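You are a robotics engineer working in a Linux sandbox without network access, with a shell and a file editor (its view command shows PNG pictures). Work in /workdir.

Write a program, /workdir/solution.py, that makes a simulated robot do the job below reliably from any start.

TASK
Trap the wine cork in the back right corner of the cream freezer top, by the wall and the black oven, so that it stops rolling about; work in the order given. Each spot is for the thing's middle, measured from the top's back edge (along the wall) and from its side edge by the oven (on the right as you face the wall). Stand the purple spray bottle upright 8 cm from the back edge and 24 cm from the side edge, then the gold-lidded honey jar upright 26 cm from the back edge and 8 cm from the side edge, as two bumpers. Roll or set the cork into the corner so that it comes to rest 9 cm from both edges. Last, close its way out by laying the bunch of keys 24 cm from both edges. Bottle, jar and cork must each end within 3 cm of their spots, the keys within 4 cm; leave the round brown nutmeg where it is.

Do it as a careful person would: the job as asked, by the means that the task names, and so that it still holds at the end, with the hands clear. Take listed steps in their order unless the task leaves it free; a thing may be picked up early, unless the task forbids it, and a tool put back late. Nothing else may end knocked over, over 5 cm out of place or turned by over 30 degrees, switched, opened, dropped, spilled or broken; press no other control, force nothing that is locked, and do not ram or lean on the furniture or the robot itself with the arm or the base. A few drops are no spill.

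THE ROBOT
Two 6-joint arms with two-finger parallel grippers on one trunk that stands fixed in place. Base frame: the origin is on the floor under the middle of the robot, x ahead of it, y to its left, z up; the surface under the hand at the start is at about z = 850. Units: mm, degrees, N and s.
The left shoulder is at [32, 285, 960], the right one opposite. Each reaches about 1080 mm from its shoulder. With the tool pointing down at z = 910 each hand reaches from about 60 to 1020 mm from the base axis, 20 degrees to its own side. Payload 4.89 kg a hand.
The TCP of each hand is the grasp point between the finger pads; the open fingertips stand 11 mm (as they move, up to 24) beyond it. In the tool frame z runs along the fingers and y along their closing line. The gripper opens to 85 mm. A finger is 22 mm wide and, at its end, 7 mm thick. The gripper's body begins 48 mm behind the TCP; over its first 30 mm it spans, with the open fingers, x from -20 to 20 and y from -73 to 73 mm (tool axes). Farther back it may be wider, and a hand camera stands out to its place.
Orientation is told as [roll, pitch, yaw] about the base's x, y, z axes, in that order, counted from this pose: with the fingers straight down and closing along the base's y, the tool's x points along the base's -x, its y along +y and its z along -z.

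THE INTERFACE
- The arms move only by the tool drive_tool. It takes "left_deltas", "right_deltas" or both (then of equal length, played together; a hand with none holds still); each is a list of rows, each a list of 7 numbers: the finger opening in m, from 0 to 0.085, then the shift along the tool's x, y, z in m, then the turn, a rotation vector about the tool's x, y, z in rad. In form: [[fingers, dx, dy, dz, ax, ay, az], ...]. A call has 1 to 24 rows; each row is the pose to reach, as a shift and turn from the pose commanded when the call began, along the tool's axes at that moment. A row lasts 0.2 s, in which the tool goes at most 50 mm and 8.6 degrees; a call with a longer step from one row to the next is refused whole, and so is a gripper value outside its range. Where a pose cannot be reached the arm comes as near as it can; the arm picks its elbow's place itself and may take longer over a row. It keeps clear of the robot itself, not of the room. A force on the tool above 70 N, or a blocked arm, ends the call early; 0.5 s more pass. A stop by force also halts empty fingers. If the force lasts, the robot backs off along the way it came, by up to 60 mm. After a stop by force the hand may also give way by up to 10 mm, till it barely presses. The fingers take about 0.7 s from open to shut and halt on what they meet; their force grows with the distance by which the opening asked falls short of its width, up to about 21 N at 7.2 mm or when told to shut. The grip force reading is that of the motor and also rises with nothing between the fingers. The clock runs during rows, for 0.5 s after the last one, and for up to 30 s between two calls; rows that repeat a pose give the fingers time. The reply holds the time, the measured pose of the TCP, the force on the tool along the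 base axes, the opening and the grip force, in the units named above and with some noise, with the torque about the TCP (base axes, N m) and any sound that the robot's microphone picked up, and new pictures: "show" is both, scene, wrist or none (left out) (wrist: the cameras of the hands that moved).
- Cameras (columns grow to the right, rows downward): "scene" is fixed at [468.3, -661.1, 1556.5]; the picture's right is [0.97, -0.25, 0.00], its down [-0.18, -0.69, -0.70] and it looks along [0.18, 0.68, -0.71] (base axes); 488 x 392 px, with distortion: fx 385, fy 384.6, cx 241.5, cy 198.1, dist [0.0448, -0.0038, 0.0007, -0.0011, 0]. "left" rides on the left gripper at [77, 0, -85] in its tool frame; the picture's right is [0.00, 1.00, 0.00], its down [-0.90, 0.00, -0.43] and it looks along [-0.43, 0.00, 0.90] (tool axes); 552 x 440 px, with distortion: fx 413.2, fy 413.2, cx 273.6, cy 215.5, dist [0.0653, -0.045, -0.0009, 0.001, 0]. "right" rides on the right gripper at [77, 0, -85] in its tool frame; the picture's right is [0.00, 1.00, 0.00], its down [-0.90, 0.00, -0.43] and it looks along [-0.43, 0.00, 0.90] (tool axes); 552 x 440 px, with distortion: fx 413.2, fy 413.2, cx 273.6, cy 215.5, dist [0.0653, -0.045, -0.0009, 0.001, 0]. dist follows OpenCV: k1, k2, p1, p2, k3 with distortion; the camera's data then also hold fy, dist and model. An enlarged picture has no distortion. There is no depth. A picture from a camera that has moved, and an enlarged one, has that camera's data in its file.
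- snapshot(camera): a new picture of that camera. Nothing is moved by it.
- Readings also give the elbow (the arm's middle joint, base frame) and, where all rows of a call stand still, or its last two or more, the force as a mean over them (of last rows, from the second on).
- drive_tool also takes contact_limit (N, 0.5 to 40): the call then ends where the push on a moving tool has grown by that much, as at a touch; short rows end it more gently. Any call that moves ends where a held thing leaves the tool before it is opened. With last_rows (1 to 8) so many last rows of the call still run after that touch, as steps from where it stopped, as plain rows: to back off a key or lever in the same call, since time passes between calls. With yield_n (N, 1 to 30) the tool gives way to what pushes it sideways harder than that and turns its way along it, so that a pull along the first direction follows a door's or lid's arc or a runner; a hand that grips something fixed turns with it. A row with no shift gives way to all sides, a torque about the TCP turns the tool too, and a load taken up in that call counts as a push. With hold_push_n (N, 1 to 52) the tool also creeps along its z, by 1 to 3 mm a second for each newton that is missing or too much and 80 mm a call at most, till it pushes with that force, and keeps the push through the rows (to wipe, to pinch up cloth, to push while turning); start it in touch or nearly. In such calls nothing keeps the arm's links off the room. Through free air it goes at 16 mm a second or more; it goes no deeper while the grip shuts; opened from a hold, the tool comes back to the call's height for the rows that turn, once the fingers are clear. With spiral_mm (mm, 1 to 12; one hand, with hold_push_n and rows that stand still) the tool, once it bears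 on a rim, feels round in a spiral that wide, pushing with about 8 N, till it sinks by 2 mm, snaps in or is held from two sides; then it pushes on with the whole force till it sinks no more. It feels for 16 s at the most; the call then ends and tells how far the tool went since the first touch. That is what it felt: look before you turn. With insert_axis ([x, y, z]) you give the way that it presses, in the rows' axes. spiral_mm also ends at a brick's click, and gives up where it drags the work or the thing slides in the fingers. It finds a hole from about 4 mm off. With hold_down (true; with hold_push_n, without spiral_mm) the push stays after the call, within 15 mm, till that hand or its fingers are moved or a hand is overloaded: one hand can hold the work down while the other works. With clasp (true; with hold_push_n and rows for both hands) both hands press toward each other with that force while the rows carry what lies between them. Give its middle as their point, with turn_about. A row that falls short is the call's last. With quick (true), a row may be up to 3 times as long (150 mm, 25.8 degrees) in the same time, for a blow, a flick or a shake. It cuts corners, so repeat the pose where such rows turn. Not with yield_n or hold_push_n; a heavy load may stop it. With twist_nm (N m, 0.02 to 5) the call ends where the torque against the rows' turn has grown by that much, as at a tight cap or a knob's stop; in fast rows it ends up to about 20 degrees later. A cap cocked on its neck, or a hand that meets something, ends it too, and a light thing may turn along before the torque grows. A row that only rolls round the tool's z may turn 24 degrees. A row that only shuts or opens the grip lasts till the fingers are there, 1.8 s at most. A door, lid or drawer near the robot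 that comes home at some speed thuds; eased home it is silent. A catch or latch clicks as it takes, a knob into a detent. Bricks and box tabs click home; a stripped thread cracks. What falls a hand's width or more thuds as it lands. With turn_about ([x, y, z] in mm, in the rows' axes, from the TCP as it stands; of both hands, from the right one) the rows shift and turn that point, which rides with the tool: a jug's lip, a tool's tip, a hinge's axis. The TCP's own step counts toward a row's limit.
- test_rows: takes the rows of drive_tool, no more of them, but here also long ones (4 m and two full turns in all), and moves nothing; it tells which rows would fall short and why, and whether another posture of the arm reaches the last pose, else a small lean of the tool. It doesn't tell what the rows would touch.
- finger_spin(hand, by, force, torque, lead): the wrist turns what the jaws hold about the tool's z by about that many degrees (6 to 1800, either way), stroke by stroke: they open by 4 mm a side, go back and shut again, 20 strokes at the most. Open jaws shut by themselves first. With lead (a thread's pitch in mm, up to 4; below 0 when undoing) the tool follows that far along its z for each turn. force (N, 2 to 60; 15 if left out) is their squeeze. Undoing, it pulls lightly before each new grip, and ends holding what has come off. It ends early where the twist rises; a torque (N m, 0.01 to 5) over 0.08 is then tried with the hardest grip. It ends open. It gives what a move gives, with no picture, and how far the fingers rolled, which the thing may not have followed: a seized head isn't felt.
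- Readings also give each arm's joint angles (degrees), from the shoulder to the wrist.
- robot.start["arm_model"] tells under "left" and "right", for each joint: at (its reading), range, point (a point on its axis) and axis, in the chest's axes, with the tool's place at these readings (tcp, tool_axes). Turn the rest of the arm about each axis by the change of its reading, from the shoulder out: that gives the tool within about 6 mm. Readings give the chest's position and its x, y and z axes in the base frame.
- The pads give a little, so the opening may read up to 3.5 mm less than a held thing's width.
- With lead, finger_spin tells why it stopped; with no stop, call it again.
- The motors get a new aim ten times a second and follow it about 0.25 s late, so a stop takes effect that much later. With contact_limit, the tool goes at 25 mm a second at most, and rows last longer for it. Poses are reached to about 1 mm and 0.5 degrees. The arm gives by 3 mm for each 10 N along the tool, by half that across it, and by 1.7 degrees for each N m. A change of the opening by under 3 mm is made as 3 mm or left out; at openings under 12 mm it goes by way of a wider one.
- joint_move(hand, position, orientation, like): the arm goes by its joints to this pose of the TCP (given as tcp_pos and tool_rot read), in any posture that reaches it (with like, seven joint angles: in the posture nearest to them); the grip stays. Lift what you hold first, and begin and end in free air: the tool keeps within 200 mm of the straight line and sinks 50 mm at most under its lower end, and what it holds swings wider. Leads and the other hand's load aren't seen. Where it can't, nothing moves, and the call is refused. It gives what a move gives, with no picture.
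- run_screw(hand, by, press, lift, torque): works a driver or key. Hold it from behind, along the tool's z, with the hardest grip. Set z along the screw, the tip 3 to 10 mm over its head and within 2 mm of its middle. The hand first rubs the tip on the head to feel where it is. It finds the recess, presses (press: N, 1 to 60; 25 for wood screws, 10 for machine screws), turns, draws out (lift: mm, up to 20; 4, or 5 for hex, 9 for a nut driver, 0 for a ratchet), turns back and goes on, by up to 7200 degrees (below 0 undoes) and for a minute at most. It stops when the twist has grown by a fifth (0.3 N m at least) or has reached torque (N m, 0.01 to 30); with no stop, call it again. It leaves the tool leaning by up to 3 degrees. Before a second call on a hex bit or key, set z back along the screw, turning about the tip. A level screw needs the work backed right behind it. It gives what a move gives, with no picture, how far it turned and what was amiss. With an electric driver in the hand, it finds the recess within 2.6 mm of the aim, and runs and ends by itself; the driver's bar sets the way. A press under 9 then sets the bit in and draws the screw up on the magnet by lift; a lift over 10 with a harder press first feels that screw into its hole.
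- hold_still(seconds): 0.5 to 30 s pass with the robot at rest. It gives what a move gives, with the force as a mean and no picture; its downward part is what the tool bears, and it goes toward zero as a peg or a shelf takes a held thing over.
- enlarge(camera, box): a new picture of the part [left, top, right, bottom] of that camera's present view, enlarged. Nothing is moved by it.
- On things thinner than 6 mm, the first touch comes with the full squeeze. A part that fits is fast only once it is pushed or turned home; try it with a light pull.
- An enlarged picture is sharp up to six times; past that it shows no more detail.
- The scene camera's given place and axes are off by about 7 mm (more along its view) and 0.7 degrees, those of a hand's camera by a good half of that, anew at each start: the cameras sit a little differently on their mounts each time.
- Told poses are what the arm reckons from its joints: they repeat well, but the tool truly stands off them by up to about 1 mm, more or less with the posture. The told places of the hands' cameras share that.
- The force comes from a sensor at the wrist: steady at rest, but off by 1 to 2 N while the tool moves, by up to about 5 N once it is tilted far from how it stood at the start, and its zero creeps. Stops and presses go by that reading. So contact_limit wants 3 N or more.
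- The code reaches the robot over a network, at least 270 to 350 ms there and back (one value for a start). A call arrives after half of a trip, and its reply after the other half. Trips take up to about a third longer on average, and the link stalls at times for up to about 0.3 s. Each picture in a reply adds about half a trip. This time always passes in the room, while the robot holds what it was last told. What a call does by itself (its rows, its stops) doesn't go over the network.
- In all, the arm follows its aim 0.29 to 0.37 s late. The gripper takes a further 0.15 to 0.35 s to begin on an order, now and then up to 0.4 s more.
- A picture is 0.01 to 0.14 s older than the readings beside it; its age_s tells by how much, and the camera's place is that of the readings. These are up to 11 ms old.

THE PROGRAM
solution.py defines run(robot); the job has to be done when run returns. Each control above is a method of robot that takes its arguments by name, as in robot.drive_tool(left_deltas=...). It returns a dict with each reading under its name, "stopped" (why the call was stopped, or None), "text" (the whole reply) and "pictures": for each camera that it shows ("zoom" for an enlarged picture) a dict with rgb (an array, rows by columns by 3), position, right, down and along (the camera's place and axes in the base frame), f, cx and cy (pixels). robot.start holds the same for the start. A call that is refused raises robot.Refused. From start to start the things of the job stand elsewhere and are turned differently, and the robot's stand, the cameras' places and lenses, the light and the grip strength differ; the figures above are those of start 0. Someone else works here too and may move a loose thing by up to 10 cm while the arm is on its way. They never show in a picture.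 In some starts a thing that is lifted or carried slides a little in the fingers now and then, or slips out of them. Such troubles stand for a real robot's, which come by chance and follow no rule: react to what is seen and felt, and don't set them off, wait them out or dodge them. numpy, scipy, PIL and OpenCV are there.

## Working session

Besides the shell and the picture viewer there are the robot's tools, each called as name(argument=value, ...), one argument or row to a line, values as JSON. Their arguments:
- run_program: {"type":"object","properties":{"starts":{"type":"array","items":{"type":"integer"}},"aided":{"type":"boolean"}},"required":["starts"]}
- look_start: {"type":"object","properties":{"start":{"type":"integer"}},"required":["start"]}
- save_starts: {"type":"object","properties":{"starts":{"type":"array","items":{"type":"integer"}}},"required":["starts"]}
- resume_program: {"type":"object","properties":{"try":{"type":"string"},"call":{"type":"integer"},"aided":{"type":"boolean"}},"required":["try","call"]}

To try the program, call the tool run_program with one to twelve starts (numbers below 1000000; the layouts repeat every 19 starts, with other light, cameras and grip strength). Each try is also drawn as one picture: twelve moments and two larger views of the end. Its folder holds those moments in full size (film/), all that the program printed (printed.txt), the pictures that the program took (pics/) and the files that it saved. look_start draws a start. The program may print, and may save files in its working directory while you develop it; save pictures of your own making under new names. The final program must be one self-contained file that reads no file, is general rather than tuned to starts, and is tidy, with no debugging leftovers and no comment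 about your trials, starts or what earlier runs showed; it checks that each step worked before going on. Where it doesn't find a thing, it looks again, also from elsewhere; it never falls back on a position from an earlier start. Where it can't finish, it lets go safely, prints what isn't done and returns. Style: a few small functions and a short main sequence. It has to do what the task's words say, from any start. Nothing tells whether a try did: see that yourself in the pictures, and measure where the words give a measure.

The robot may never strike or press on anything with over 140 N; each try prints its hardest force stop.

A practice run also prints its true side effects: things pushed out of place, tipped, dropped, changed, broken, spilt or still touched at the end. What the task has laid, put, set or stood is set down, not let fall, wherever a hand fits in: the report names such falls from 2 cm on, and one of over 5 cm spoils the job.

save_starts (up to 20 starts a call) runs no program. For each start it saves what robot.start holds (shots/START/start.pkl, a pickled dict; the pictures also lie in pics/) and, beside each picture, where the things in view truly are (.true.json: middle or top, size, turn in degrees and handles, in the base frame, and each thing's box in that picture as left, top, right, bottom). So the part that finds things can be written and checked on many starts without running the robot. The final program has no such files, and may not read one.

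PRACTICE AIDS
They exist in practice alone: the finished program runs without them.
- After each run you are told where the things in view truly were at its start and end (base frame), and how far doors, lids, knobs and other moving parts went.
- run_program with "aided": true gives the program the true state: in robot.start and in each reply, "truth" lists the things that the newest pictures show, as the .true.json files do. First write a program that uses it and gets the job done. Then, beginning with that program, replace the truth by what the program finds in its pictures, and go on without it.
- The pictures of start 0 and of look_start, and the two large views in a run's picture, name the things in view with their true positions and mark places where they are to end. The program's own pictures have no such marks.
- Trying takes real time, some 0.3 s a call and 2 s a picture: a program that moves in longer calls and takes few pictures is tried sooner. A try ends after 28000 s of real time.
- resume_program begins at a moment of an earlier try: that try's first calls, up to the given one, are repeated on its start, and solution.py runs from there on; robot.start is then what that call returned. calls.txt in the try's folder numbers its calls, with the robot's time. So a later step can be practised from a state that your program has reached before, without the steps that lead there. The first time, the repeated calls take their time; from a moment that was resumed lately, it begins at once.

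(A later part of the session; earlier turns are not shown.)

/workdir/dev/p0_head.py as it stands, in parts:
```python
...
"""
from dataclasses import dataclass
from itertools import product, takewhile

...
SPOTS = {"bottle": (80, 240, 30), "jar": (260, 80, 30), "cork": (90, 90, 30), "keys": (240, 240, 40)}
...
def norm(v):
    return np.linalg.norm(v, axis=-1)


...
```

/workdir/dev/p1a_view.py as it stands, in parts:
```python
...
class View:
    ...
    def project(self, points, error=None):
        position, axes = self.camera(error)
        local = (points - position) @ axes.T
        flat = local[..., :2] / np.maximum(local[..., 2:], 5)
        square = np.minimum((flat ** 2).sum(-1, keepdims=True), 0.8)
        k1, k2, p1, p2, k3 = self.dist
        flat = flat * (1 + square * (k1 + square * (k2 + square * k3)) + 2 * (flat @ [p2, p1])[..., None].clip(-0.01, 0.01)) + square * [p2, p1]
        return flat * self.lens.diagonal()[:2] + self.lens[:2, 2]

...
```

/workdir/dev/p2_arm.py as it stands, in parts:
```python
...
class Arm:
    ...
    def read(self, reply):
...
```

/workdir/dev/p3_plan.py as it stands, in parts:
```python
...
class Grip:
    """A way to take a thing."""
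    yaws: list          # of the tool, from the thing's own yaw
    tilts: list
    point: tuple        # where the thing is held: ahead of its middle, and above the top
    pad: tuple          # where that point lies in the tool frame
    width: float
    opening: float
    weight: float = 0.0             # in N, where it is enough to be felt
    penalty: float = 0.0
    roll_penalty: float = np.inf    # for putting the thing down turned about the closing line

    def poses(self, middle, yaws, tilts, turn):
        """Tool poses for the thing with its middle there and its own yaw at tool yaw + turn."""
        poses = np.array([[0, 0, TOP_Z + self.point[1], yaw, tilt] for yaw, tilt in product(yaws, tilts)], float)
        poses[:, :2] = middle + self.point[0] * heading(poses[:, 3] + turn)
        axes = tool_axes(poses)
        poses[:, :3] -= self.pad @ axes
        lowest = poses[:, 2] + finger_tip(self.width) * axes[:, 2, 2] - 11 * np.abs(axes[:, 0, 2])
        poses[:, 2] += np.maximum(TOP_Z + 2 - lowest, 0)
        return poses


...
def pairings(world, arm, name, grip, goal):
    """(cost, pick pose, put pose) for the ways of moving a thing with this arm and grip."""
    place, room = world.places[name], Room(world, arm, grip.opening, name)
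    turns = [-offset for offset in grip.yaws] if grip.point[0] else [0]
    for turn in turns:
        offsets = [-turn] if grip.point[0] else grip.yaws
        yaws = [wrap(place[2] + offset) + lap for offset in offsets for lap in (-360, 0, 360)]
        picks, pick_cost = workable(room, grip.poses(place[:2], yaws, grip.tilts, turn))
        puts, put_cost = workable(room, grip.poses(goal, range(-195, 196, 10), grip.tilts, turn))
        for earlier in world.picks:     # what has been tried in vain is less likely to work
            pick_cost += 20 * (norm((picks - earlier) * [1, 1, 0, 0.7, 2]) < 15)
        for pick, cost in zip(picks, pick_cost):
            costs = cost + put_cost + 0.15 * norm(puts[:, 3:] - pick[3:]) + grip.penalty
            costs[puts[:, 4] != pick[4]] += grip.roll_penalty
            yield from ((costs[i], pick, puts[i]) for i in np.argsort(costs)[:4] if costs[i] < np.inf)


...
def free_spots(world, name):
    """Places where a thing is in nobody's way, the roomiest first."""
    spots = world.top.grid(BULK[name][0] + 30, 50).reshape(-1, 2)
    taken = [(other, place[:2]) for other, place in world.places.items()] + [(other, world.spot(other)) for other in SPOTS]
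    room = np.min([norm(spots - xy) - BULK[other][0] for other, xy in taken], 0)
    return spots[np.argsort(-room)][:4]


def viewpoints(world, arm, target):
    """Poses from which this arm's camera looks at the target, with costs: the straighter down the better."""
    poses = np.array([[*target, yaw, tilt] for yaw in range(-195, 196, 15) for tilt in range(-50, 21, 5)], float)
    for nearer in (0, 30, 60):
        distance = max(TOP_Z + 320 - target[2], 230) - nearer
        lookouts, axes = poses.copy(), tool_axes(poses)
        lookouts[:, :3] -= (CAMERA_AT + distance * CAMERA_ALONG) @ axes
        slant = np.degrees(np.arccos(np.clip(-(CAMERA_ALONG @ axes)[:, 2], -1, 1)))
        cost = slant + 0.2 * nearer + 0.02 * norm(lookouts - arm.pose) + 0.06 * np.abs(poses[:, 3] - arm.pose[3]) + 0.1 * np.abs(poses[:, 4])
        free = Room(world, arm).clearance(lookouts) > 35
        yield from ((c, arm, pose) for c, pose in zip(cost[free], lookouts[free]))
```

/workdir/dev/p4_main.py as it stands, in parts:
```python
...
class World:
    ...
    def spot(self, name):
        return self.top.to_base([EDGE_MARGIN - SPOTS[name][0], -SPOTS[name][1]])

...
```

```bash
cd /workdir/runs; for s in 5 18 34 9 17 10 32; do echo "=== $s"; grep -n -B12 "TROUBLE" 011_start$s/log.txt | grep -v "^.*    \(bottle\|jar\|keys\|cork\|nutmeg\) " | cut -c1-210; done
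```

```text
=== 5
76-    confirm jar [-2.2 -0. ] fit 0.93 share 1.00
77-right 5 [ 579.5 -113.2  974.8    6.8    5.1] w 85.2 ff 0.0 F [-0.1, -0.7, 0.0] T [0.11, -0.01, 0.02] stop None t 158.4
78-view 16 right
79-    confirm jar [-0.   0.1] fit 0.93 share 1.00
80-right 13 [ 583.8 -111.1  911.9    6.8    5.1] w 85.2 ff 0.0 F [-0.1, -0.4, 0.4] T [0.06, -0.01, 0.03] stop None t 162.6
81-right 4 [ 583.7 -111.1  911.9    6.8    5.1] w 85.2 ff 0.1 F [-0.2, -0.6, 0.4] T [0.08, -0.02, 0.03] stop None t 164.4
82-right 3 [ 583.8 -111.2  912.1    6.8    4.9] w 72.0 ff 23.0 F [0.8, 0.0, 0.5] T [0.03, 0.06, 0.03] stop None t 166.7
83-right 3 [ 584.6 -112.6  939.1    6.7    5. ] w 72.0 ff 22.8 F [0.0, -0.5, -5.2] T [0.06, 0.01, 0.0] stop None t 168.4
84-right 4 [ 584.8 -112.6  939.5    6.7    5. ] w 72.0 ff 22.7 F [0.2, -0.9, -5.2] T [0.12, 0.04, 0.0] stop None t 170.2
85-right 24 [ 625.5 -118.3  940.2    6.7    5.1] w 72.0 ff 0.0 F [0.5, -1.4, 0.6] T [0.2, 0.09, 0.03] stop stopped in row 5 (right hand): the force on the tool changed by as much as was asked; the commanded pos
86-right 3 [ 625.3 -118.4  940.2    6.7    5. ] w 84.8 ff 0.2 F [-0.4, -1.4, -0.1] T [0.19, -0.04, 0.03] stop None t 175.1
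87-right 8 [ 617.6 -119.1 1029.2    6.8    4.9] w 84.8 ff 0.0 F [-0.4, -0.8, -0.1] T [0.12, -0.06, 0.01] stop None t 177.7
88:TROUBLE the right arm stopped: stopped in row 5 (right hand): the force on the tool changed by as much as was asked; the commanded pose now lies on the row's line, as far along as the tool got
--
105-right 8 [ 621.5 -116.1 1002.    -6.3    4.8] w 84.8 ff 0.0 F [0.8, -0.6, 0.4] T [0.09, 0.14, 0.03] stop None t 204.7
106-view 19 right
107-    confirm jar [-1.6  0.3] fit 0.92 share 1.00
108-right 5 [ 621.9 -116.2  974.3   -5.9    5.2] w 84.8 ff 0.2 F [0.3, -0.8, 0.5] T [0.12, 0.05, 0.03] stop None t 207.4
109-view 20 right
110-    confirm jar [ 0.5 -0.1] fit 0.93 share 1.00
111-right 13 [ 627.  -117.1  912.3   -5.9    5.2] w 84.8 ff 0.0 F [0.1, -0.9, -0.1] T [0.13, 0.03, 0.03] stop None t 211.7
112-right 4 [ 627.1 -117.1  912.3   -5.9    5.2] w 84.8 ff 0.0 F [-0.3, -1.0, 0.3] T [0.14, -0.04, 0.03] stop None t 213.6
113-right 3 [ 627.2 -116.9  912.4   -5.9    5. ] w 71.6 ff 22.1 F [-0.6, -1.4, 3.6] T [0.15, -0.02, 0.01] stop None t 215.8
114-right 3 [ 627.1 -116.9  940.9   -5.9    5. ] w 63.2 ff 1.6 F [-0.9, 0.3, 1.7] T [0.18, -0.15, 0.02] stop None t 217.5
115-right 3 [ 627.1 -116.6  939.9   -5.9    5.1] w 85.2 ff 0.0 F [-0.3, -0.2, 0.0] T [0.01, -0.04, 0.0] stop None t 219.8
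116-right 8 [ 619.7 -116.6 1029.6   -5.9    5.1] w 85.2 ff 0.1 F [0.1, -1.0, -0.4] T [0.12, 0.02, 0.01] stop None t 222.4
117:TROUBLE the jar is not properly in the fingers
=== 18
78-view 16 right
79-    confirm jar [-0.5  0.2] fit 0.95 share 1.00
80-right 13 [ 521.9 -154.5  912.1    6.3    4.6] w 85.2 ff 0.1 F [-0.1, 0.2, 0.4] T [-0.02, 0.01, -0.01] stop None t 154.7
81-right 4 [ 521.8 -154.5  912.2    6.3    4.6] w 85.2 ff 0.1 F [-0.3, 0.4, 0.6] T [-0.06, -0.02, -0.01] stop None t 156.5
82-right 3 [ 521.8 -154.6  912.4    6.3    4.6] w 71.6 ff 37.2 F [0.1, -0.4, 0.6] T [0.03, 0.04, 0.0] stop None t 159.1
83-right 3 [ 521.6 -154.8  939.6    6.3    4.9] w 71.6 ff 37.4 F [-0.1, 0.3, -5.7] T [-0.04, -0.01, -0.03] stop None t 160.7
84-right 4 [ 521.6 -154.8  939.5    6.3    4.9] w 71.6 ff 37.8 F [-0.4, 0.4, -5.5] T [-0.05, -0.04, -0.03] stop None t 162.6
85-right 19 [754.2 -46.4 940.9  23.1   5.3] w 71.6 ff 38.0 F [-0.9, 0.1, -5.3] T [-0.01, -0.11, -0.02] stop None t 173.9
86-right 19 [781.7 -34.7 939.6  24.4   5. ] w 70.8 ff 35.5 F [-0.2, 0.5, -5.4] T [-0.06, -0.03, -0.02] stop stopped in row 3 (right hand): the force on the tool changed by as much as was asked; the commanded po
87-right 13 [781.8 -34.9 920.4  24.4   4.9] w 70.8 ff 35.3 F [-0.7, 0.1, -4.0] T [-0.05, -0.04, -0.03] stop stopped in row 11 (right hand): the force on the tool changed by as much as was asked; the commanded p
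88-right 3 [781.9 -34.9 920.4  24.4   5. ] w 85.2 ff 0.1 F [-0.5, 0.1, 0.3] T [-0.02, -0.07, -0.02] stop None t 181.6
89-right 8 [ 774.3  -38.9 1010.1   24.4    5. ] w 85.2 ff 0.0 F [-0.4, 0.5, -0.3] T [-0.06, -0.06, -0.03] stop None t 184.2
90:TROUBLE the right arm stopped: stopped in row 3 (right hand): the force on the tool changed by as much as was asked; the commanded pose now lies on the row's line, as far along as the tool got
--
108-view 19 right
109-    confirm jar [-5.1  2.7] fit 0.97 share 1.00
110-right 5 [776.8 -33.8 974.6  11.2   4.8] w 85.2 ff 0.1 F [-0.1, 0.1, 0.2] T [-0.02, -0.01, 0.01] stop None t 207.5
111-view 20 right
112-    confirm jar [-0.6  0. ] fit 0.96 share 0.96
113-right 13 [781.2 -32.9 911.7  11.2   5.3] w 85.2 ff 0.0 F [-0.3, 0.2, 0.4] T [-0.04, -0.05, -0.01] stop None t 211.8
114-right 4 [781.2 -32.9 911.9  11.2   5.3] w 85.2 ff 0.1 F [-0.5, 0.2, 0.3] T [-0.04, -0.08, -0.01] stop None t 213.6
115-right 3 [781.2 -33.  912.1  11.2   5.3] w 71.6 ff 37.9 F [-0.2, -0.3, 0.6] T [-0.04, -0.02, -0.02] stop None t 215.6
116-right 3 [781.1 -32.1 941.   11.2   5.1] w 61.6 ff 25.2 F [0.0, 0.0, 2.0] T [0.07, 0.01, -0.04] stop stopped in row 3 (right hand): the held thing left the tool; the commanded pose is now the measured one t 
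117-right 14 [781.  -32.  941.   11.2   5.2] w 61.6 ff 35.3 F [-0.3, 0.3, 1.0] T [-0.15, -0.06, -0.03] stop stopped in row 3 (right hand): the force on the tool changed by as much as was asked; the commanded po
118-right 3 [781.  -32.  941.   11.2   5.2] w 85.2 ff 0.1 F [-0.1, 0.1, 0.0] T [-0.01, -0.02, -0.03] stop None t 221.3
119-right 8 [ 773.5  -33.9 1031.    11.2    5.2] w 85.2 ff 0.0 F [-0.5, 0.3, 0.0] T [-0.07, -0.08, -0.03] stop None t 224.0
120:TROUBLE the right arm stopped: stopped in row 3 (right hand): the held thing left the tool; the commanded pose is now the measured one
--
214-view 34 left
215-    confirm keys [-0.9  1.8] fit 0.75 share 1.00
216-left 6 [587.1 251.5 906.3 -80.    0.4] w 52.4 ff 0.1 F [-0.1, 0.4, 0.3] T [-0.06, -0.02, 0.02] stop None t 379.1
217-view 35 left
218-    confirm keys [-0.5  1.3] fit 0.69 share 0.89
219-left 7 [586.1 252.2 875.5 -80.   -0.1] w 52.4 ff 0.1 F [-0.5, 0.6, 0.3] T [-0.06, -0.06, 0.02] stop None t 382.2
220-left 4 [586.1 252.2 875.7 -80.   -0.1] w 52.4 ff 0.1 F [-0.5, 0.7, 0.5] T [-0.08, -0.06, 0.02] stop None t 384.1
221-left 3 [586.1 252.2 875.7 -80.   -0.2] w 28.0 ff 37.9 F [-0.2, 0.7, 0.5] T [-0.05, 0.0, 0.02] stop None t 386.3
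222-left 3 [585.9 251.6 903.2 -80.   -0.2] w 28.0 ff 38.0 F [-0.8, 0.0, -1.4] T [0.07, -0.1, 0.01] stop None t 387.9
223-left 22 [654.  124.1 903.9 -77.5   0.1] w 0.0 ff 26.9 F [-0.2, 0.4, -0.2] T [-0.03, -0.03, 0.01] stop stopped in row 12 (left hand): the held thing left the tool; the commanded pose is now the measured one 
224-left 3 [653.9 123.9 903.8 -77.5   0.1] w 52.0 ff 0.1 F [-0.7, 0.5, -0.3] T [-0.06, -0.1, 0.01] stop None t 396.8
225-left 8 [653.4 123.8 994.4 -77.5   0.1] w 52.0 ff 0.0 F [-0.8, 0.2, -0.3] T [0.0, -0.13, -0.01] stop None t 399.4
226:TROUBLE the left arm stopped: stopped in row 12 (left hand): the held thing left the tool; the commanded pose is now the measured one
=== 34
47-    confirm bottle [ 1.4 -2.9] fit 0.85 share 0.83
48-left 6 [ 923.   -50.5 1054.6  -38.6   35.1] w 85.2 ff 0.1 F [0.0, -1.5, 2.1] T [0.29, 0.12, 0.15] stop None t 105.5
49-view 12 left
50-    confirm bottle [-0.1 -0.1] fit 0.80 share 0.79
51-left 9 [ 941.7  -64.4 1019.6  -38.1   35.1] w 85.2 ff 0.2 F [-0.6, -1.9, 1.4] T [0.31, 0.03, 0.19] stop None t 109.0
52-left 4 [ 941.7  -64.3 1019.7  -38.1   35.1] w 85.2 ff 0.1 F [-0.5, -2.0, 1.5] T [0.31, 0.05, 0.19] stop None t 110.8
53-left 3 [ 941.8  -64.3 1019.8  -38.1   35.1] w 22.0 ff 25.8 F [0.0, -2.0, 2.0] T [0.31, 0.05, 0.18] stop None t 113.3
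54-left 3 [ 940.9  -65.  1047.7  -38.1   35.1] w 22.0 ff 25.7 F [0.1, -2.5, -2.1] T [0.33, 0.03, 0.21] stop None t 115.1
55-left 4 [ 940.9  -65.  1047.8  -38.1   35.1] w 22.0 ff 25.8 F [0.2, -2.4, -2.2] T [0.32, 0.04, 0.19] stop None t 116.9
56-left 16 [ 851.5   66.5 1049.3  -27.    34.7] w 22.9 ff 0.1 F [-0.1, -1.0, 2.0] T [0.21, 0.13, 0.13] stop stopped in row 14 (left hand): the force on the tool changed by as much as was asked; the commanded po
57-left 3 [ 851.7   66.2 1048.7  -27.1   34.8] w 84.9 ff 0.0 F [0.2, -1.1, 1.4] T [0.2, 0.11, 0.09] stop None t 127.3
58-left 8 [ 805.8   89.6 1122.7  -27.    34.8] w 84.9 ff 0.0 F [0.2, -1.5, 0.3] T [0.22, 0.04, 0.14] stop None t 130.0
59:TROUBLE the left arm stopped: stopped in row 14 (left hand): the force on the tool changed by as much as was asked; the commanded pose now lies on the row's line, as far along as the tool got
--
68-    confirm bottle [ 0.4 -2.2] fit 0.75 share 0.95
69-left 6 [ 836.9   71.9 1059.9  -26.3   20. ] w 70.1 ff 0.0 F [-0.1, 0.1, 1.9] T [0.04, 0.07, 0.03] stop None t 145.6
70-view 15 left
71-    confirm bottle [-1.3  0.7] fit 0.71 share 0.92
72-left 9 [ 849.7   66.4 1020.2  -26.4   20.1] w 70.1 ff 0.1 F [0.1, -0.3, 1.0] T [0.08, 0.07, 0.04] stop None t 149.1
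73-left 4 [ 849.7   66.4 1020.2  -26.4   20.1] w 70.1 ff 0.0 F [0.0, -0.5, 1.1] T [0.09, 0.05, 0.06] stop None t 151.0
74-left 3 [ 849.7   66.5 1020.3  -26.4   20.1] w 22.0 ff 26.2 F [0.0, -0.1, 1.4] T [0.07, 0.03, 0.05] stop None t 153.6
75-left 3 [ 849.7   66.3 1048.8  -25.8   20.1] w 22.0 ff 22.7 F [-0.2, -0.7, 0.8] T [0.09, 0.0, 0.06] stop None t 155.3
76-left 4 [ 849.8   66.3 1048.8  -25.8   20.1] w 22.0 ff 25.5 F [0.1, -0.8, -0.1] T [0.12, 0.03, 0.05] stop None t 157.2
77-left 14 [ 849.7   66.3 1048.8  -25.8   20.1] w 22.0 ff 25.3 F [0.5, -1.1, -1.9] T [0.14, 0.01, 0.07] stop stopped in row 3 (left hand): the force on the tool changed by as much as was asked; the commanded po
78-left 3 [ 849.9   66.3 1048.7  -25.8   20.1] w 70.4 ff 0.1 F [0.4, -0.8, 0.1] T [0.12, 0.07, 0.06] stop None t 160.9
79-left 8 [ 822.3   79.7 1133.2  -25.8   20.1] w 70.4 ff 0.1 F [-0.2, -0.8, 1.4] T [0.15, 0.05, 0.07] stop None t 163.6
80:TROUBLE the bottle did not come off the top
--
149-OFF cork 259.1
150-plan cork right cost 61 grip 0 [677. -10. 876.  90.  15.] [935. -27. 876.  15.  15.] vias 0 of 539
151-right 17 [ 669.5  -35.4 1011.6  -15.2   -5.1] w 84.9 ff 0.1 F [-0.6, -0.4, 0.2] T [0.05, -0.09, 0.01] stop None t 288.6
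152-right 17 [677.8 -31.9 962.7  90.7  15.1] w 84.9 ff 0.0 F [-0.7, -0.8, -1.2] T [0.17, -0.1, 0.03] stop None t 293.1
153-view 26 right
154-    confirm cork [ 1.  -0.3] fit 0.69 share 1.00
155-right 6 [678.5 -19.3 910.   90.1  15. ] w 66.0 ff 0.0 F [-0.6, -1.2, -1.1] T [0.23, -0.08, 0.03] stop None t 296.0
156-view 27 right
157-    confirm cork [ 82.7 253.3] fit 0.00 share 0.00
158-right 6 [677.7 -32.5 962.8  90.6  15. ] w 66.0 ff 0.0 F [0.3, -0.8, -2.1] T [0.21, 0.05, 0.04] stop None t 298.9
159:TROUBLE the cork is no longer where it was
=== 9
46-    confirm bottle [ 0.6 -1. ] fit 0.68 share 1.00
47-right 6 [ 789.1  -90.9 1060.7  -49.4   15. ] w 69.8 ff 0.1 F [-1.0, 0.6, 0.6] T [-0.08, -0.1, 0.0] stop None t 94.2
48-view 12 right
49-    confirm bottle [-0.5  1. ] fit 0.60 share 1.00
50-right 9 [ 796.4  -98.8 1020.6  -49.4   15.3] w 70.6 ff 0.0 F [-0.6, 0.8, 0.3] T [-0.11, -0.07, 0.0] stop None t 97.5
51-right 4 [ 796.4  -98.8 1020.7  -49.4   15.3] w 69.8 ff 0.0 F [-0.7, 0.6, 0.1] T [-0.09, -0.08, 0.0] stop None t 99.3
52-right 3 [ 796.4  -98.8 1020.7  -49.4   15.3] w 22.0 ff 30.0 F [-0.4, 1.0, 0.6] T [-0.11, -0.04, 0.0] stop None t 101.8
53-right 3 [ 796.7  -99.3 1047.8  -49.4   15. ] w 22.0 ff 29.7 F [-0.1, 1.4, -0.3] T [-0.22, -0.02, -0.03] stop None t 104.3
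54-right 4 [ 796.7  -99.3 1047.8  -49.4   15. ] w 22.0 ff 29.3 F [-0.4, 1.3, -0.2] T [-0.18, -0.04, -0.02] stop None t 106.1
55-right 13 [ 796.4  -99.3 1046.5  -49.4   15.1] w 22.0 ff 29.7 F [0.0, 1.2, -0.3] T [-0.19, -0.17, 0.01] stop stopped in row 4 (right hand): the force on the tool changed by as much as was asked; the commanded
56-right 3 [ 796.4  -99.1 1045.5  -49.4   14.9] w 69.8 ff 0.0 F [-0.7, 0.9, 0.5] T [-0.12, -0.06, 0.0] stop None t 111.0
57-right 8 [ 781.2  -82.  1132.3  -49.4   14.9] w 69.8 ff 0.0 F [-1.0, 0.9, -0.1] T [-0.12, -0.12, 0.01] stop None t 113.6
58:TROUBLE the bottle did not come off the top
=== 17
48-    confirm bottle [-3.7 -2.3] fit 0.61 share 1.00
49-left 6 [ 740.3    7.1 1061.8  -85.     9.8] w 70.4 ff 0.1 F [-0.2, 0.2, -0.2] T [-0.03, -0.03, -0.01] stop None t 98.2
50-view 12 left
51-    confirm bottle [0.  0.4] fit 0.54 share 1.00
52-left 9 [ 740.4   -0.8 1019.2  -85.    10.3] w 70.4 ff 0.1 F [-0.3, 0.4, -0.4] T [-0.06, -0.05, 0.03] stop None t 101.5
53-left 4 [ 740.5   -0.9 1019.3  -85.    10.3] w 70.4 ff 0.0 F [-0.2, 0.1, -0.3] T [0.0, -0.03, 0.03] stop None t 103.3
54-left 3 [ 740.5   -0.9 1019.3  -85.    10.3] w 22.0 ff 34.8 F [0.3, 0.5, 0.2] T [-0.04, 0.01, 0.03] stop None t 105.7
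55-left 3 [ 739.2   -0.4 1047.9  -85.     9.8] w 22.0 ff 34.8 F [0.0, 0.3, -3.4] T [-0.07, -0.02, 0.01] stop None t 107.3
56-left 4 [ 739.3   -0.5 1048.1  -85.     9.8] w 22.0 ff 34.9 F [-0.4, 0.2, -3.9] T [-0.07, -0.08, 0.01] stop None t 109.0
57-left 15 [ 772.7   28.9 1048.5  -50.9    9.9] w 23.2 ff 0.7 F [0.2, 0.5, -0.4] T [-0.02, -0.07, 0.0] stop stopped in row 13 (left hand): the force on the tool changed by as much as was asked; the commanded po
58-left 3 [ 772.6   28.9 1047.9  -50.9    9.8] w 70.4 ff 0.1 F [-0.2, 0.0, -0.6] T [0.01, -0.06, 0.01] stop None t 114.8
59-left 8 [ 763.    39.9 1136.9  -50.9    9.8] w 70.4 ff 0.1 F [-0.1, -0.1, -1.6] T [-0.01, -0.05, -0.01] stop None t 117.3
60:TROUBLE the left arm stopped: stopped in row 13 (left hand): the force on the tool changed by as much as was asked; the commanded pose now lies on the row's line, as far along as the tool got
=== 10
76-right 5 [551.4  83.3 975.6  -5.7   5. ] w 85.0 ff 0.1 F [-0.8, 0.2, -0.3] T [-0.01, -0.14, 0.03] stop None t 154.9
77-view 16 right
78-    confirm jar [0.1 0.1] fit 0.94 share 1.00
79-right 13 [557.8  83.  911.9  -6.2   5.4] w 85.0 ff 0.0 F [-0.5, 0.3, -0.1] T [-0.03, -0.09, 0.03] stop None t 159.1
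80-right 4 [557.7  83.1 912.   -6.2   5.4] w 85.0 ff 0.0 F [-0.3, 0.4, -0.1] T [-0.04, -0.07, 0.03] stop None t 160.9
81-right 3 [557.6  83.1 912.3  -6.2   5.4] w 72.1 ff 42.9 F [0.1, -0.5, -0.4] T [0.05, -0.06, 0.02] stop None t 163.0
82-right 3 [557.3  82.6 939.7  -5.7   4.9] w 72.1 ff 43.5 F [-0.9, 0.0, -6.0] T [-0.01, -0.15, 0.0] stop None t 164.6
83-right 4 [557.2  82.6 939.6  -5.7   4.9] w 72.1 ff 43.0 F [-0.9, 0.1, -5.8] T [-0.02, -0.15, 0.01] stop None t 166.4
84-right 16 [584.2  61.4 939.   -6.7   4.8] w 71.8 ff 42.6 F [-0.2, 0.2, -5.7] T [-0.03, -0.06, 0.03] stop stopped in row 4 (right hand): the force on the tool changed by as much as was asked; the commanded pos
85-right 13 [584.2  61.4 915.2  -6.7   4.8] w 71.8 ff 42.5 F [-1.2, 0.2, -5.4] T [-0.02, -0.18, 0.02] stop stopped in row 13 (right hand): the force on the tool changed by as much as was asked; the commanded po
86-right 3 [584.3  61.4 915.2  -6.7   4.8] w 84.7 ff 0.0 F [-1.0, 0.2, -0.3] T [-0.04, -0.16, 0.0] stop None t 174.4
87-right 8 [ 576.    63.1 1005.    -6.7    4.8] w 84.7 ff 0.0 F [-0.4, 0.0, 0.1] T [0.0, -0.09, -0.01] stop None t 176.9
88:TROUBLE the right arm stopped: stopped in row 4 (right hand): the force on the tool changed by as much as was asked; the commanded pose now lies on the row's line, as far along as the tool got
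=== 32
50-left 6 [ 678.1  -48.1 1061.7   -1.7   10.2] w 70.5 ff 0.0 F [0.1, 0.0, 0.2] T [-0.01, 0.0, 0.0] stop None t 97.8
51-view 12 left
52-    confirm bottle [0.  0.9] fit 0.68 share 1.00
53-left 9 [ 684.4  -48.7 1020.    -1.7   10.2] w 70.5 ff 0.0 F [0.4, -0.3, 0.2] T [0.08, 0.04, 0.03] stop None t 101.2
54-left 4 [ 684.4  -48.6 1020.    -1.7   10.2] w 70.5 ff 0.1 F [0.3, -0.1, 0.0] T [0.05, 0.03, 0.01] stop None t 103.0
55-left 3 [ 684.4  -48.6 1020.    -1.5   10.2] w 22.0 ff 21.7 F [0.4, -0.6, 0.2] T [0.08, 0.02, 0.03] stop None t 105.5
56-left 3 [ 684.7  -48.4 1048.1   -1.4   10.2] w 22.0 ff 22.3 F [0.2, -0.1, -2.7] T [0.02, -0.01, 0.02] stop None t 107.0
57-left 4 [ 684.7  -48.4 1048.1   -1.4   10.2] w 22.0 ff 21.9 F [0.3, -0.3, -2.8] T [0.05, -0.01, 0.02] stop None t 108.8
58-left 17 [ 726.   -14.1 1048.9    2.7   10.4] w 22.0 ff 21.6 F [0.7, 0.5, -0.6] T [0.06, -0.09, -0.01] stop stopped in row 6 (left hand): the force on the tool changed by as much as was asked; the commanded p
59-left 14 [ 726.   -14.2 1048.8    2.7   10.3] w 22.0 ff 21.6 F [0.3, -0.3, -1.6] T [0.0, -0.05, 0.0] stop stopped in row 3 (left hand): the force on the tool changed by as much as was asked; the commanded pos
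60-left 3 [ 726.1  -14.2 1049.     2.7   10.2] w 69.9 ff 0.1 F [0.3, 0.3, -0.1] T [-0.03, 0.02, 0.0] stop None t 116.1
61-left 8 [ 710.6  -14.9 1137.5    2.7   10.2] w 69.9 ff 0.1 F [0.4, -0.1, -0.4] T [0.02, 0.02, -0.01] stop None t 118.7
62:TROUBLE the left arm stopped: stopped in row 6 (left hand): the force on the tool changed by as much as was asked; the commanded pose now lies on the row's line, as far along as the tool got
```

```bash
cd /workdir/dev; cat build.sh; sh build.sh final; awk 'length>120{print FILENAME": "FNR": "length}' ../solution.py; python3 -m pyflakes ../solution.py 2>&1 | head; python3 -m pycodestyle --max-line-length=120 ../solution.py 2>&1 | head -20; wc -l p*.py; sed -n 155,175p ../runs/011_start34/log.txt | cut -c1-200; grep -h "^OFF\|^plan" ../runs/011_start11/log.txt; grep -n -B6 -A14 TROUBLE ../runs/011_start11/log.txt | cut -c1-160
```

```text
cd /workdir/dev
cat p0_head.py p1a_view.py p1b_things.py p2_arm.py p3_plan.py p4_main.py > full.py
if [ "$1" = final ]; then grep -v '# DEV$' full.py > ../solution.py; else cp full.py ../solution.py; fi
python -m py_compile ../solution.py && wc -l ../solution.py
931 ../solution.py
../solution.py: 151: 144
../solution.py: 682: 123
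../solution.py: 695: 141
python3.13: No module named pyflakes
python3.13: No module named pycodestyle
  112 p0_head.py
  157 p1a_view.py
  112 p1b_things.py
  112 p2_arm.py
  215 p3_plan.py
  241 p4_main.py
  949 total
right 6 [678.5 -19.3 910.   90.1  15. ] w 66.0 ff 0.0 F [-0.6, -1.2, -1.1] T [0.23, -0.08, 0.03] stop None t 296.0
view 27 right
    confirm cork [ 82.7 253.3] fit 0.00 share 0.00
right 6 [677.7 -32.5 962.8  90.6  15. ] w 66.0 ff 0.0 F [0.3, -0.8, -2.1] T [0.21, 0.05, 0.04] stop None t 298.9
TROUBLE the cork is no longer where it was
right 18 [ 800.3   86.1 1157.   180.   -24.9] w 84.9 ff 0.1 F [2.4, -2.2, -0.8] T [0.3, 0.26, 0.13] stop None t 303.6
view 28 right
    bottle [832.8  87.6 155.4] uv [ -76. -244.] fit 0.64 share 1.00
    jar [ 822.9 -149.8   21.5] uv [-251.  -83.] fit 0.90 share 0.24
    cork [643.3  41.9 302.7] uv [-242. -346.] fit 0.85 share 1.00
OTHER MOVED cork [678.  -9.   0.] [643.  42. 303.]
OFF bottle 4.5
right 10 [ 791.1 -145.9 1070.6  164.8  -24.9] w 84.9 ff 0.1 F [2.9, -2.0, 0.4] T [0.3, 0.41, 0.07] stop None t 308.5
view 29 right
    bottle [831.   85.5  45.9] uv [ -79. -244.] fit 0.78 share 0.05
    jar [ 823.  -153.3    8.9] uv [-253.  -81.] fit 0.89 share 1.00
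OFF jar 1.2
right 10 [ 612.2   49.4 1059.9  164.9  -25. ] w 84.9 ff 0.0 F [2.9, -2.9, 0.2] T [0.41, 0.39, 0.11] stop None t 312.9
view 30 right
    bottle [831.   84.6  83.5] uv [ -79. -243.] fit 0.86 share 0.12
    keys [522.4 179.6 279.5] uv [-231. -529.] fit -0.48 share 0.47
OFF bottle 165.3
plan bottle right cost 86 grip 0 [ 858.  -71. 1020.   74.   35.] [ 910.   86. 1020.   55.   35.] vias 0 of 196
OFF bottle 0.5
OFF jar 462.0
plan jar right cost 11 grip 0 [483.  53. 912.   3.   5.] [ 896. -154.  912.    5.    5.] vias 0 of 540
OFF bottle 0.6
OFF jar 1.8
OFF cork 273.4
plan cork right cost 145 grip 0 [745.  61. 876.  -3.  35.] [1004.  -28.  876.   15.   35.] vias 1 of 243
OFF bottle 0.5
OFF jar 1.9
OFF cork 353.3
plan cork right cost 271 grip 0 [677.  80. 874. 102.  50.] [1003.  -29.  876.   15.   40.] vias 1 of 44
OFF bottle 0.4
OFF jar 1.9
OFF cork 6.6
OFF keys 234.4
plan keys left cost 15 grip 0 [679. 211. 876. -72.   0.] [784.   1. 876. -65.   0.] vias 0 of 80
OFF bottle 1.2
OFF jar 1.7
OFF cork 7.4
OFF keys 1.4
116-view 20 right
117-    confirm cork [2.  0.4] fit 0.93 share 1.00
118-right 6 [727.1  62.7 905.4  -3.4  34.9] w 66.4 ff 0.1 F [-0.6, 0.9, 2.2] T [-0.08, 0.11, -0.15] stop None t 237.1
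119-view 21 right
120-    confirm cork [196.  80.] fit 0.00 share 0.00
121-right 6 [692.7  64.  949.6  -3.3  35.1] w 66.4 ff 0.0 F [-0.1, 0.7, 1.4] T [-0.03, 0.12, -0.13] stop None t 239.9
122:TROUBLE the cork is no longer where it was
123-right 17 [ 419.9 -330.1 1208.5   -0.3    0.1] w 66.4 ff 0.0 F [0.6, 0.3, -0.3] T [-0.03, 0.1, 0.01] stop None t 244.3
124-left 13 [ 557.6  260.4 1130.6   79.    -6.9] w 85.3 ff 0.1 F [-1.1, 0.1, 0.8] T [0.01, -0.14, 0.0] stop None t 248.0
125-left 12 [ 882.5  104.1 1159.2  150.1  -25.2] w 85.3 ff 0.0 F [-0.7, -0.7, 2.4] T [0.15, 0.01, 0.04] stop None t 251.4
126-view 22 left
127-    bottle [909.9  86.4 234.8] uv [ -74. -240.] fit 0.65 share 1.00
128-    jar [ 896.1 -149.5   10.6] uv [-251.  -83.] fit 0.93 share 0.50
129-    keys [688.6 169.  303.6] uv [-173. -455.] fit 0.09 share 0.58
130-    cork [675.3  87.6 192.8] uv [-239. -407.] fit 0.90 share 0.47
131-    nutmeg [670.8  87.1   1.8] uv [-243. -410.] fit 0.06 share 1.00
132-OFF bottle 0.5
133-left 10 [ 866.4 -122.4 1066.4  135.   -29.9] w 85.3 ff 0.0 F [-0.6, 0.0, 2.5] T [0.12, 0.03, 0.0] stop None t 256.8
134-view 23 left
135-    jar [ 895.5 -152.4    5.6] uv [-253.  -82.] fit 0.96 share 1.00
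136-    cork [ 792.  -210.2  316.1] uv [-367. -114.] fit 0.42 share 0.50
```

```bash
cd /workdir/dev; cp ../solution.py /tmp/prev_final.py
python3 - <<'EOF'
import re
def sub(f, a, b, n=1):
    s = open(f).read()
    assert s.count(a) >= 1, (f, a)
    assert n != 1 or s.count(a) == 1, (f, a, s.count(a))
    open(f, 'w').write(s.replace(a, b))
sub('p1a_view.py', """        flat = flat * (1 + square * (k1 + square * (k2 + square * k3)) + 2 * (flat @ [p2, p1])[..., None].clip(-0.01, 0.01)) + square * [p2, p1]
""", """        radial, skew = square * (k1 + square * (k2 + square * k3)), (flat @ [p2, p1])[..., None].clip(-0.01, 0.01)
        flat = flat * (1 + radial + 2 * skew) + square * [p2, p1]
""")
sub('p3_plan.py', """    taken = [(other, place[:2]) for other, place in world.places.items()] + [(other, world.spot(other)) for other in SPOTS]
""", """    taken = [(other, place[:2]) for other, place in world.places.items()]
    taken += [(other, world.spot(other)) for other in SPOTS]
""")
sub('p3_plan.py', """        cost = slant + 0.2 * nearer + 0.02 * norm(lookouts - arm.pose) + 0.06 * np.abs(poses[:, 3] - arm.pose[3]) + 0.1 * np.abs(poses[:, 4])
""", """        effort = 0.02 * norm(lookouts - arm.pose) + 0.06 * np.abs(poses[:, 3] - arm.pose[3])
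        cost = slant + 0.2 * nearer + 0.1 * np.abs(poses[:, 4]) + effort
""")
sub('p3_plan.py', "        for earlier in world.picks:     # what has been tried in vain is less likely to work\n",
    "        for earlier in world.picks:     # a second go at a thing prefers another pose\n")
sub('p3_plan.py', "    yaws: list          # of the tool, from the thing's own yaw\n    tilts: list\n",
    "    yaws: Sequence      # of the tool, from the thing's own yaw\n    tilts: Sequence\n")
sub('p0_head.py', "from dataclasses import dataclass\n", "from collections.abc import Sequence\nfrom dataclasses import dataclass\n")
for f in ['p0_head.py','p1a_view.py','p1b_things.py','p2_arm.py','p3_plan.py']:
    s = open(f).read().rstrip('\n') + '\n\n\n'
    open(f,'w').write(s)
for f in ['p1a_view.py','p1b_things.py','p2_arm.py','p3_plan.py','p4_main.py']:
    s = open(f).read().lstrip('\n')
    open(f,'w').write(s)
EOF
grep -n -B3 -A6 "set_printoptions" p0_head.py; sh build.sh final; awk 'length>120{print FILENAME": "FNR": "length}' ../solution.py; grep -n -B3 -A2 "^# ------" ../solution.py; sed -n 1,50p ../solution.py
```

```text
35-          (-90, 0, 1200, 165, -15), (110, -20, 1100, 10, 0)]
36-
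37-
38:np.set_printoptions(suppress=True, linewidth=200)  # DEV
39-SHOTS = []  # DEV
40-def log(*a):  # DEV
41-    print(*a, file=open('log.txt', 'a'))  # DEV
42-
43-
44-class Trouble(Exception):
937 ../solution.py
108-        return (TOP_SIZE / 2 - np.abs(self.to_top(xy) + TOP_SIZE / 2)).min(-1)
109-
110-
111:# ---------------------------------------------------------------- seeing the top
112-
113-def on_top(xy, height=0.0):
--
266-    return Top(x[:2], x[2], x[3]), support[:2].min()
267-
268-
269:# ---------------------------------------------------------------- seeing the things
270-
271-def column(*rings, x=0.0, y=0.0):
--
378-                yield self.judge(place)
379-
380-
381:# ---------------------------------------------------------------- the arms
382-
383-def hand_balls(opening):
--
486-        return -self.force[2]
487-
488-
489:# ---------------------------------------------------------------- planning
490-
491-class Room:
--
703-        yield from ((c, arm, pose) for c, pose in zip(cost[free], lookouts[free]))
704-
705-
706:# ---------------------------------------------------------------- keeping track
707-
708-class World:
--
816-        return shift
817-
818-
819:# ---------------------------------------------------------------- the job
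820-
821-def next_move(world, name):
"""Trap the cork in the back right corner of the freezer top with a bottle, a jar and keys.

Lengths are in mm, angles in degrees. A tool pose is [x, y, z, yaw, tilt]: the closing line of
the fingers is always level, and the tilt is a turn about it. A thing's place is [x, y, yaw].
"""
from collections.abc import Sequence
from dataclasses import dataclass
from itertools import product, takewhile

import cv2
import numpy as np
from scipy.optimize import least_squares, minimize
from scipy.sparse.csgraph import dijkstra
from scipy.spatial.transform import Rotation

TOP_Z = 850.0
TOP_SIZE = np.array([570.0, 554.0])     # depth and width of the freezer top
WALL_GAP = 46.0                         # from the top's back edge to the wall
OVEN = (-470.0, 52.0, 1230.0)           # its front, near side and height, from the top's corner
OPEN = 85.0
CARRY_HEIGHT = 28.0
STAND_OFF = 90.0
MOST_MOVES = 25
EDGE_MARGIN = 6.0                       # the top reaches about so far beyond its visible back edge
CAMERA_AT = np.array([77.0, 0.0, -85.0])
CAMERA_ALONG = np.array([-0.43, 0.0, 0.903])

# Spots: distance from the back edge, distance from the side edge, tolerance.
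SPOTS = {"bottle": (80, 240, 30), "jar": (260, 80, 30), "cork": (90, 90, 30), "keys": (240, 240, 40)}
# Upright cylinders (radius, height) that enclose the things.
BULK = {"bottle": (42, 187), "jar": (37, 100), "cork": (23, 21), "keys": (75, 12), "nutmeg": (13, 17)}
TALL = ("bottle", "jar")
# Poses of the right hand over the top's middle that show all its edges; the left hand mirrors them.
SURVEY = [(-120, -40, 1290, 0, -15), (-100, -60, 1230, -90, -10), (-60, 20, 1220, 100, -10),
          (-90, 0, 1200, 165, -15), (110, -20, 1100, 10, 0)]




class Trouble(Exception):
    """A step did not work as planned."""


class Impasse(Exception):
    """The job cannot be finished."""


def heading(yaw):
    yaw = np.radians(yaw)
    return np.stack([np.cos(yaw), np.sin(yaw)], -1)
```

```bash
cd /workdir/dev; python3 - <<'EOF'
s=open('p0_head.py').read()
s=s.replace("""(110, -20, 1100, 10, 0)]


np.set_printoptions""","""(110, -20, 1100, 10, 0)]
np.set_printoptions""")
open('p0_head.py','w').write(s)
EOF
sh build.sh; ls ../runs/011_start17; cat ../runs/011_start17/printed.txt | head
```

```text
953 ../solution.py
calls.txt
film
film.png
log.txt
pics
printed.txt
solution.py
views.pkl
Looking again: the left arm stopped: stopped in row 13 (left hand): the force on the tool changed by as much as was asked; the commanded pose now lies on the row's line, as far along as the tool got.
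```

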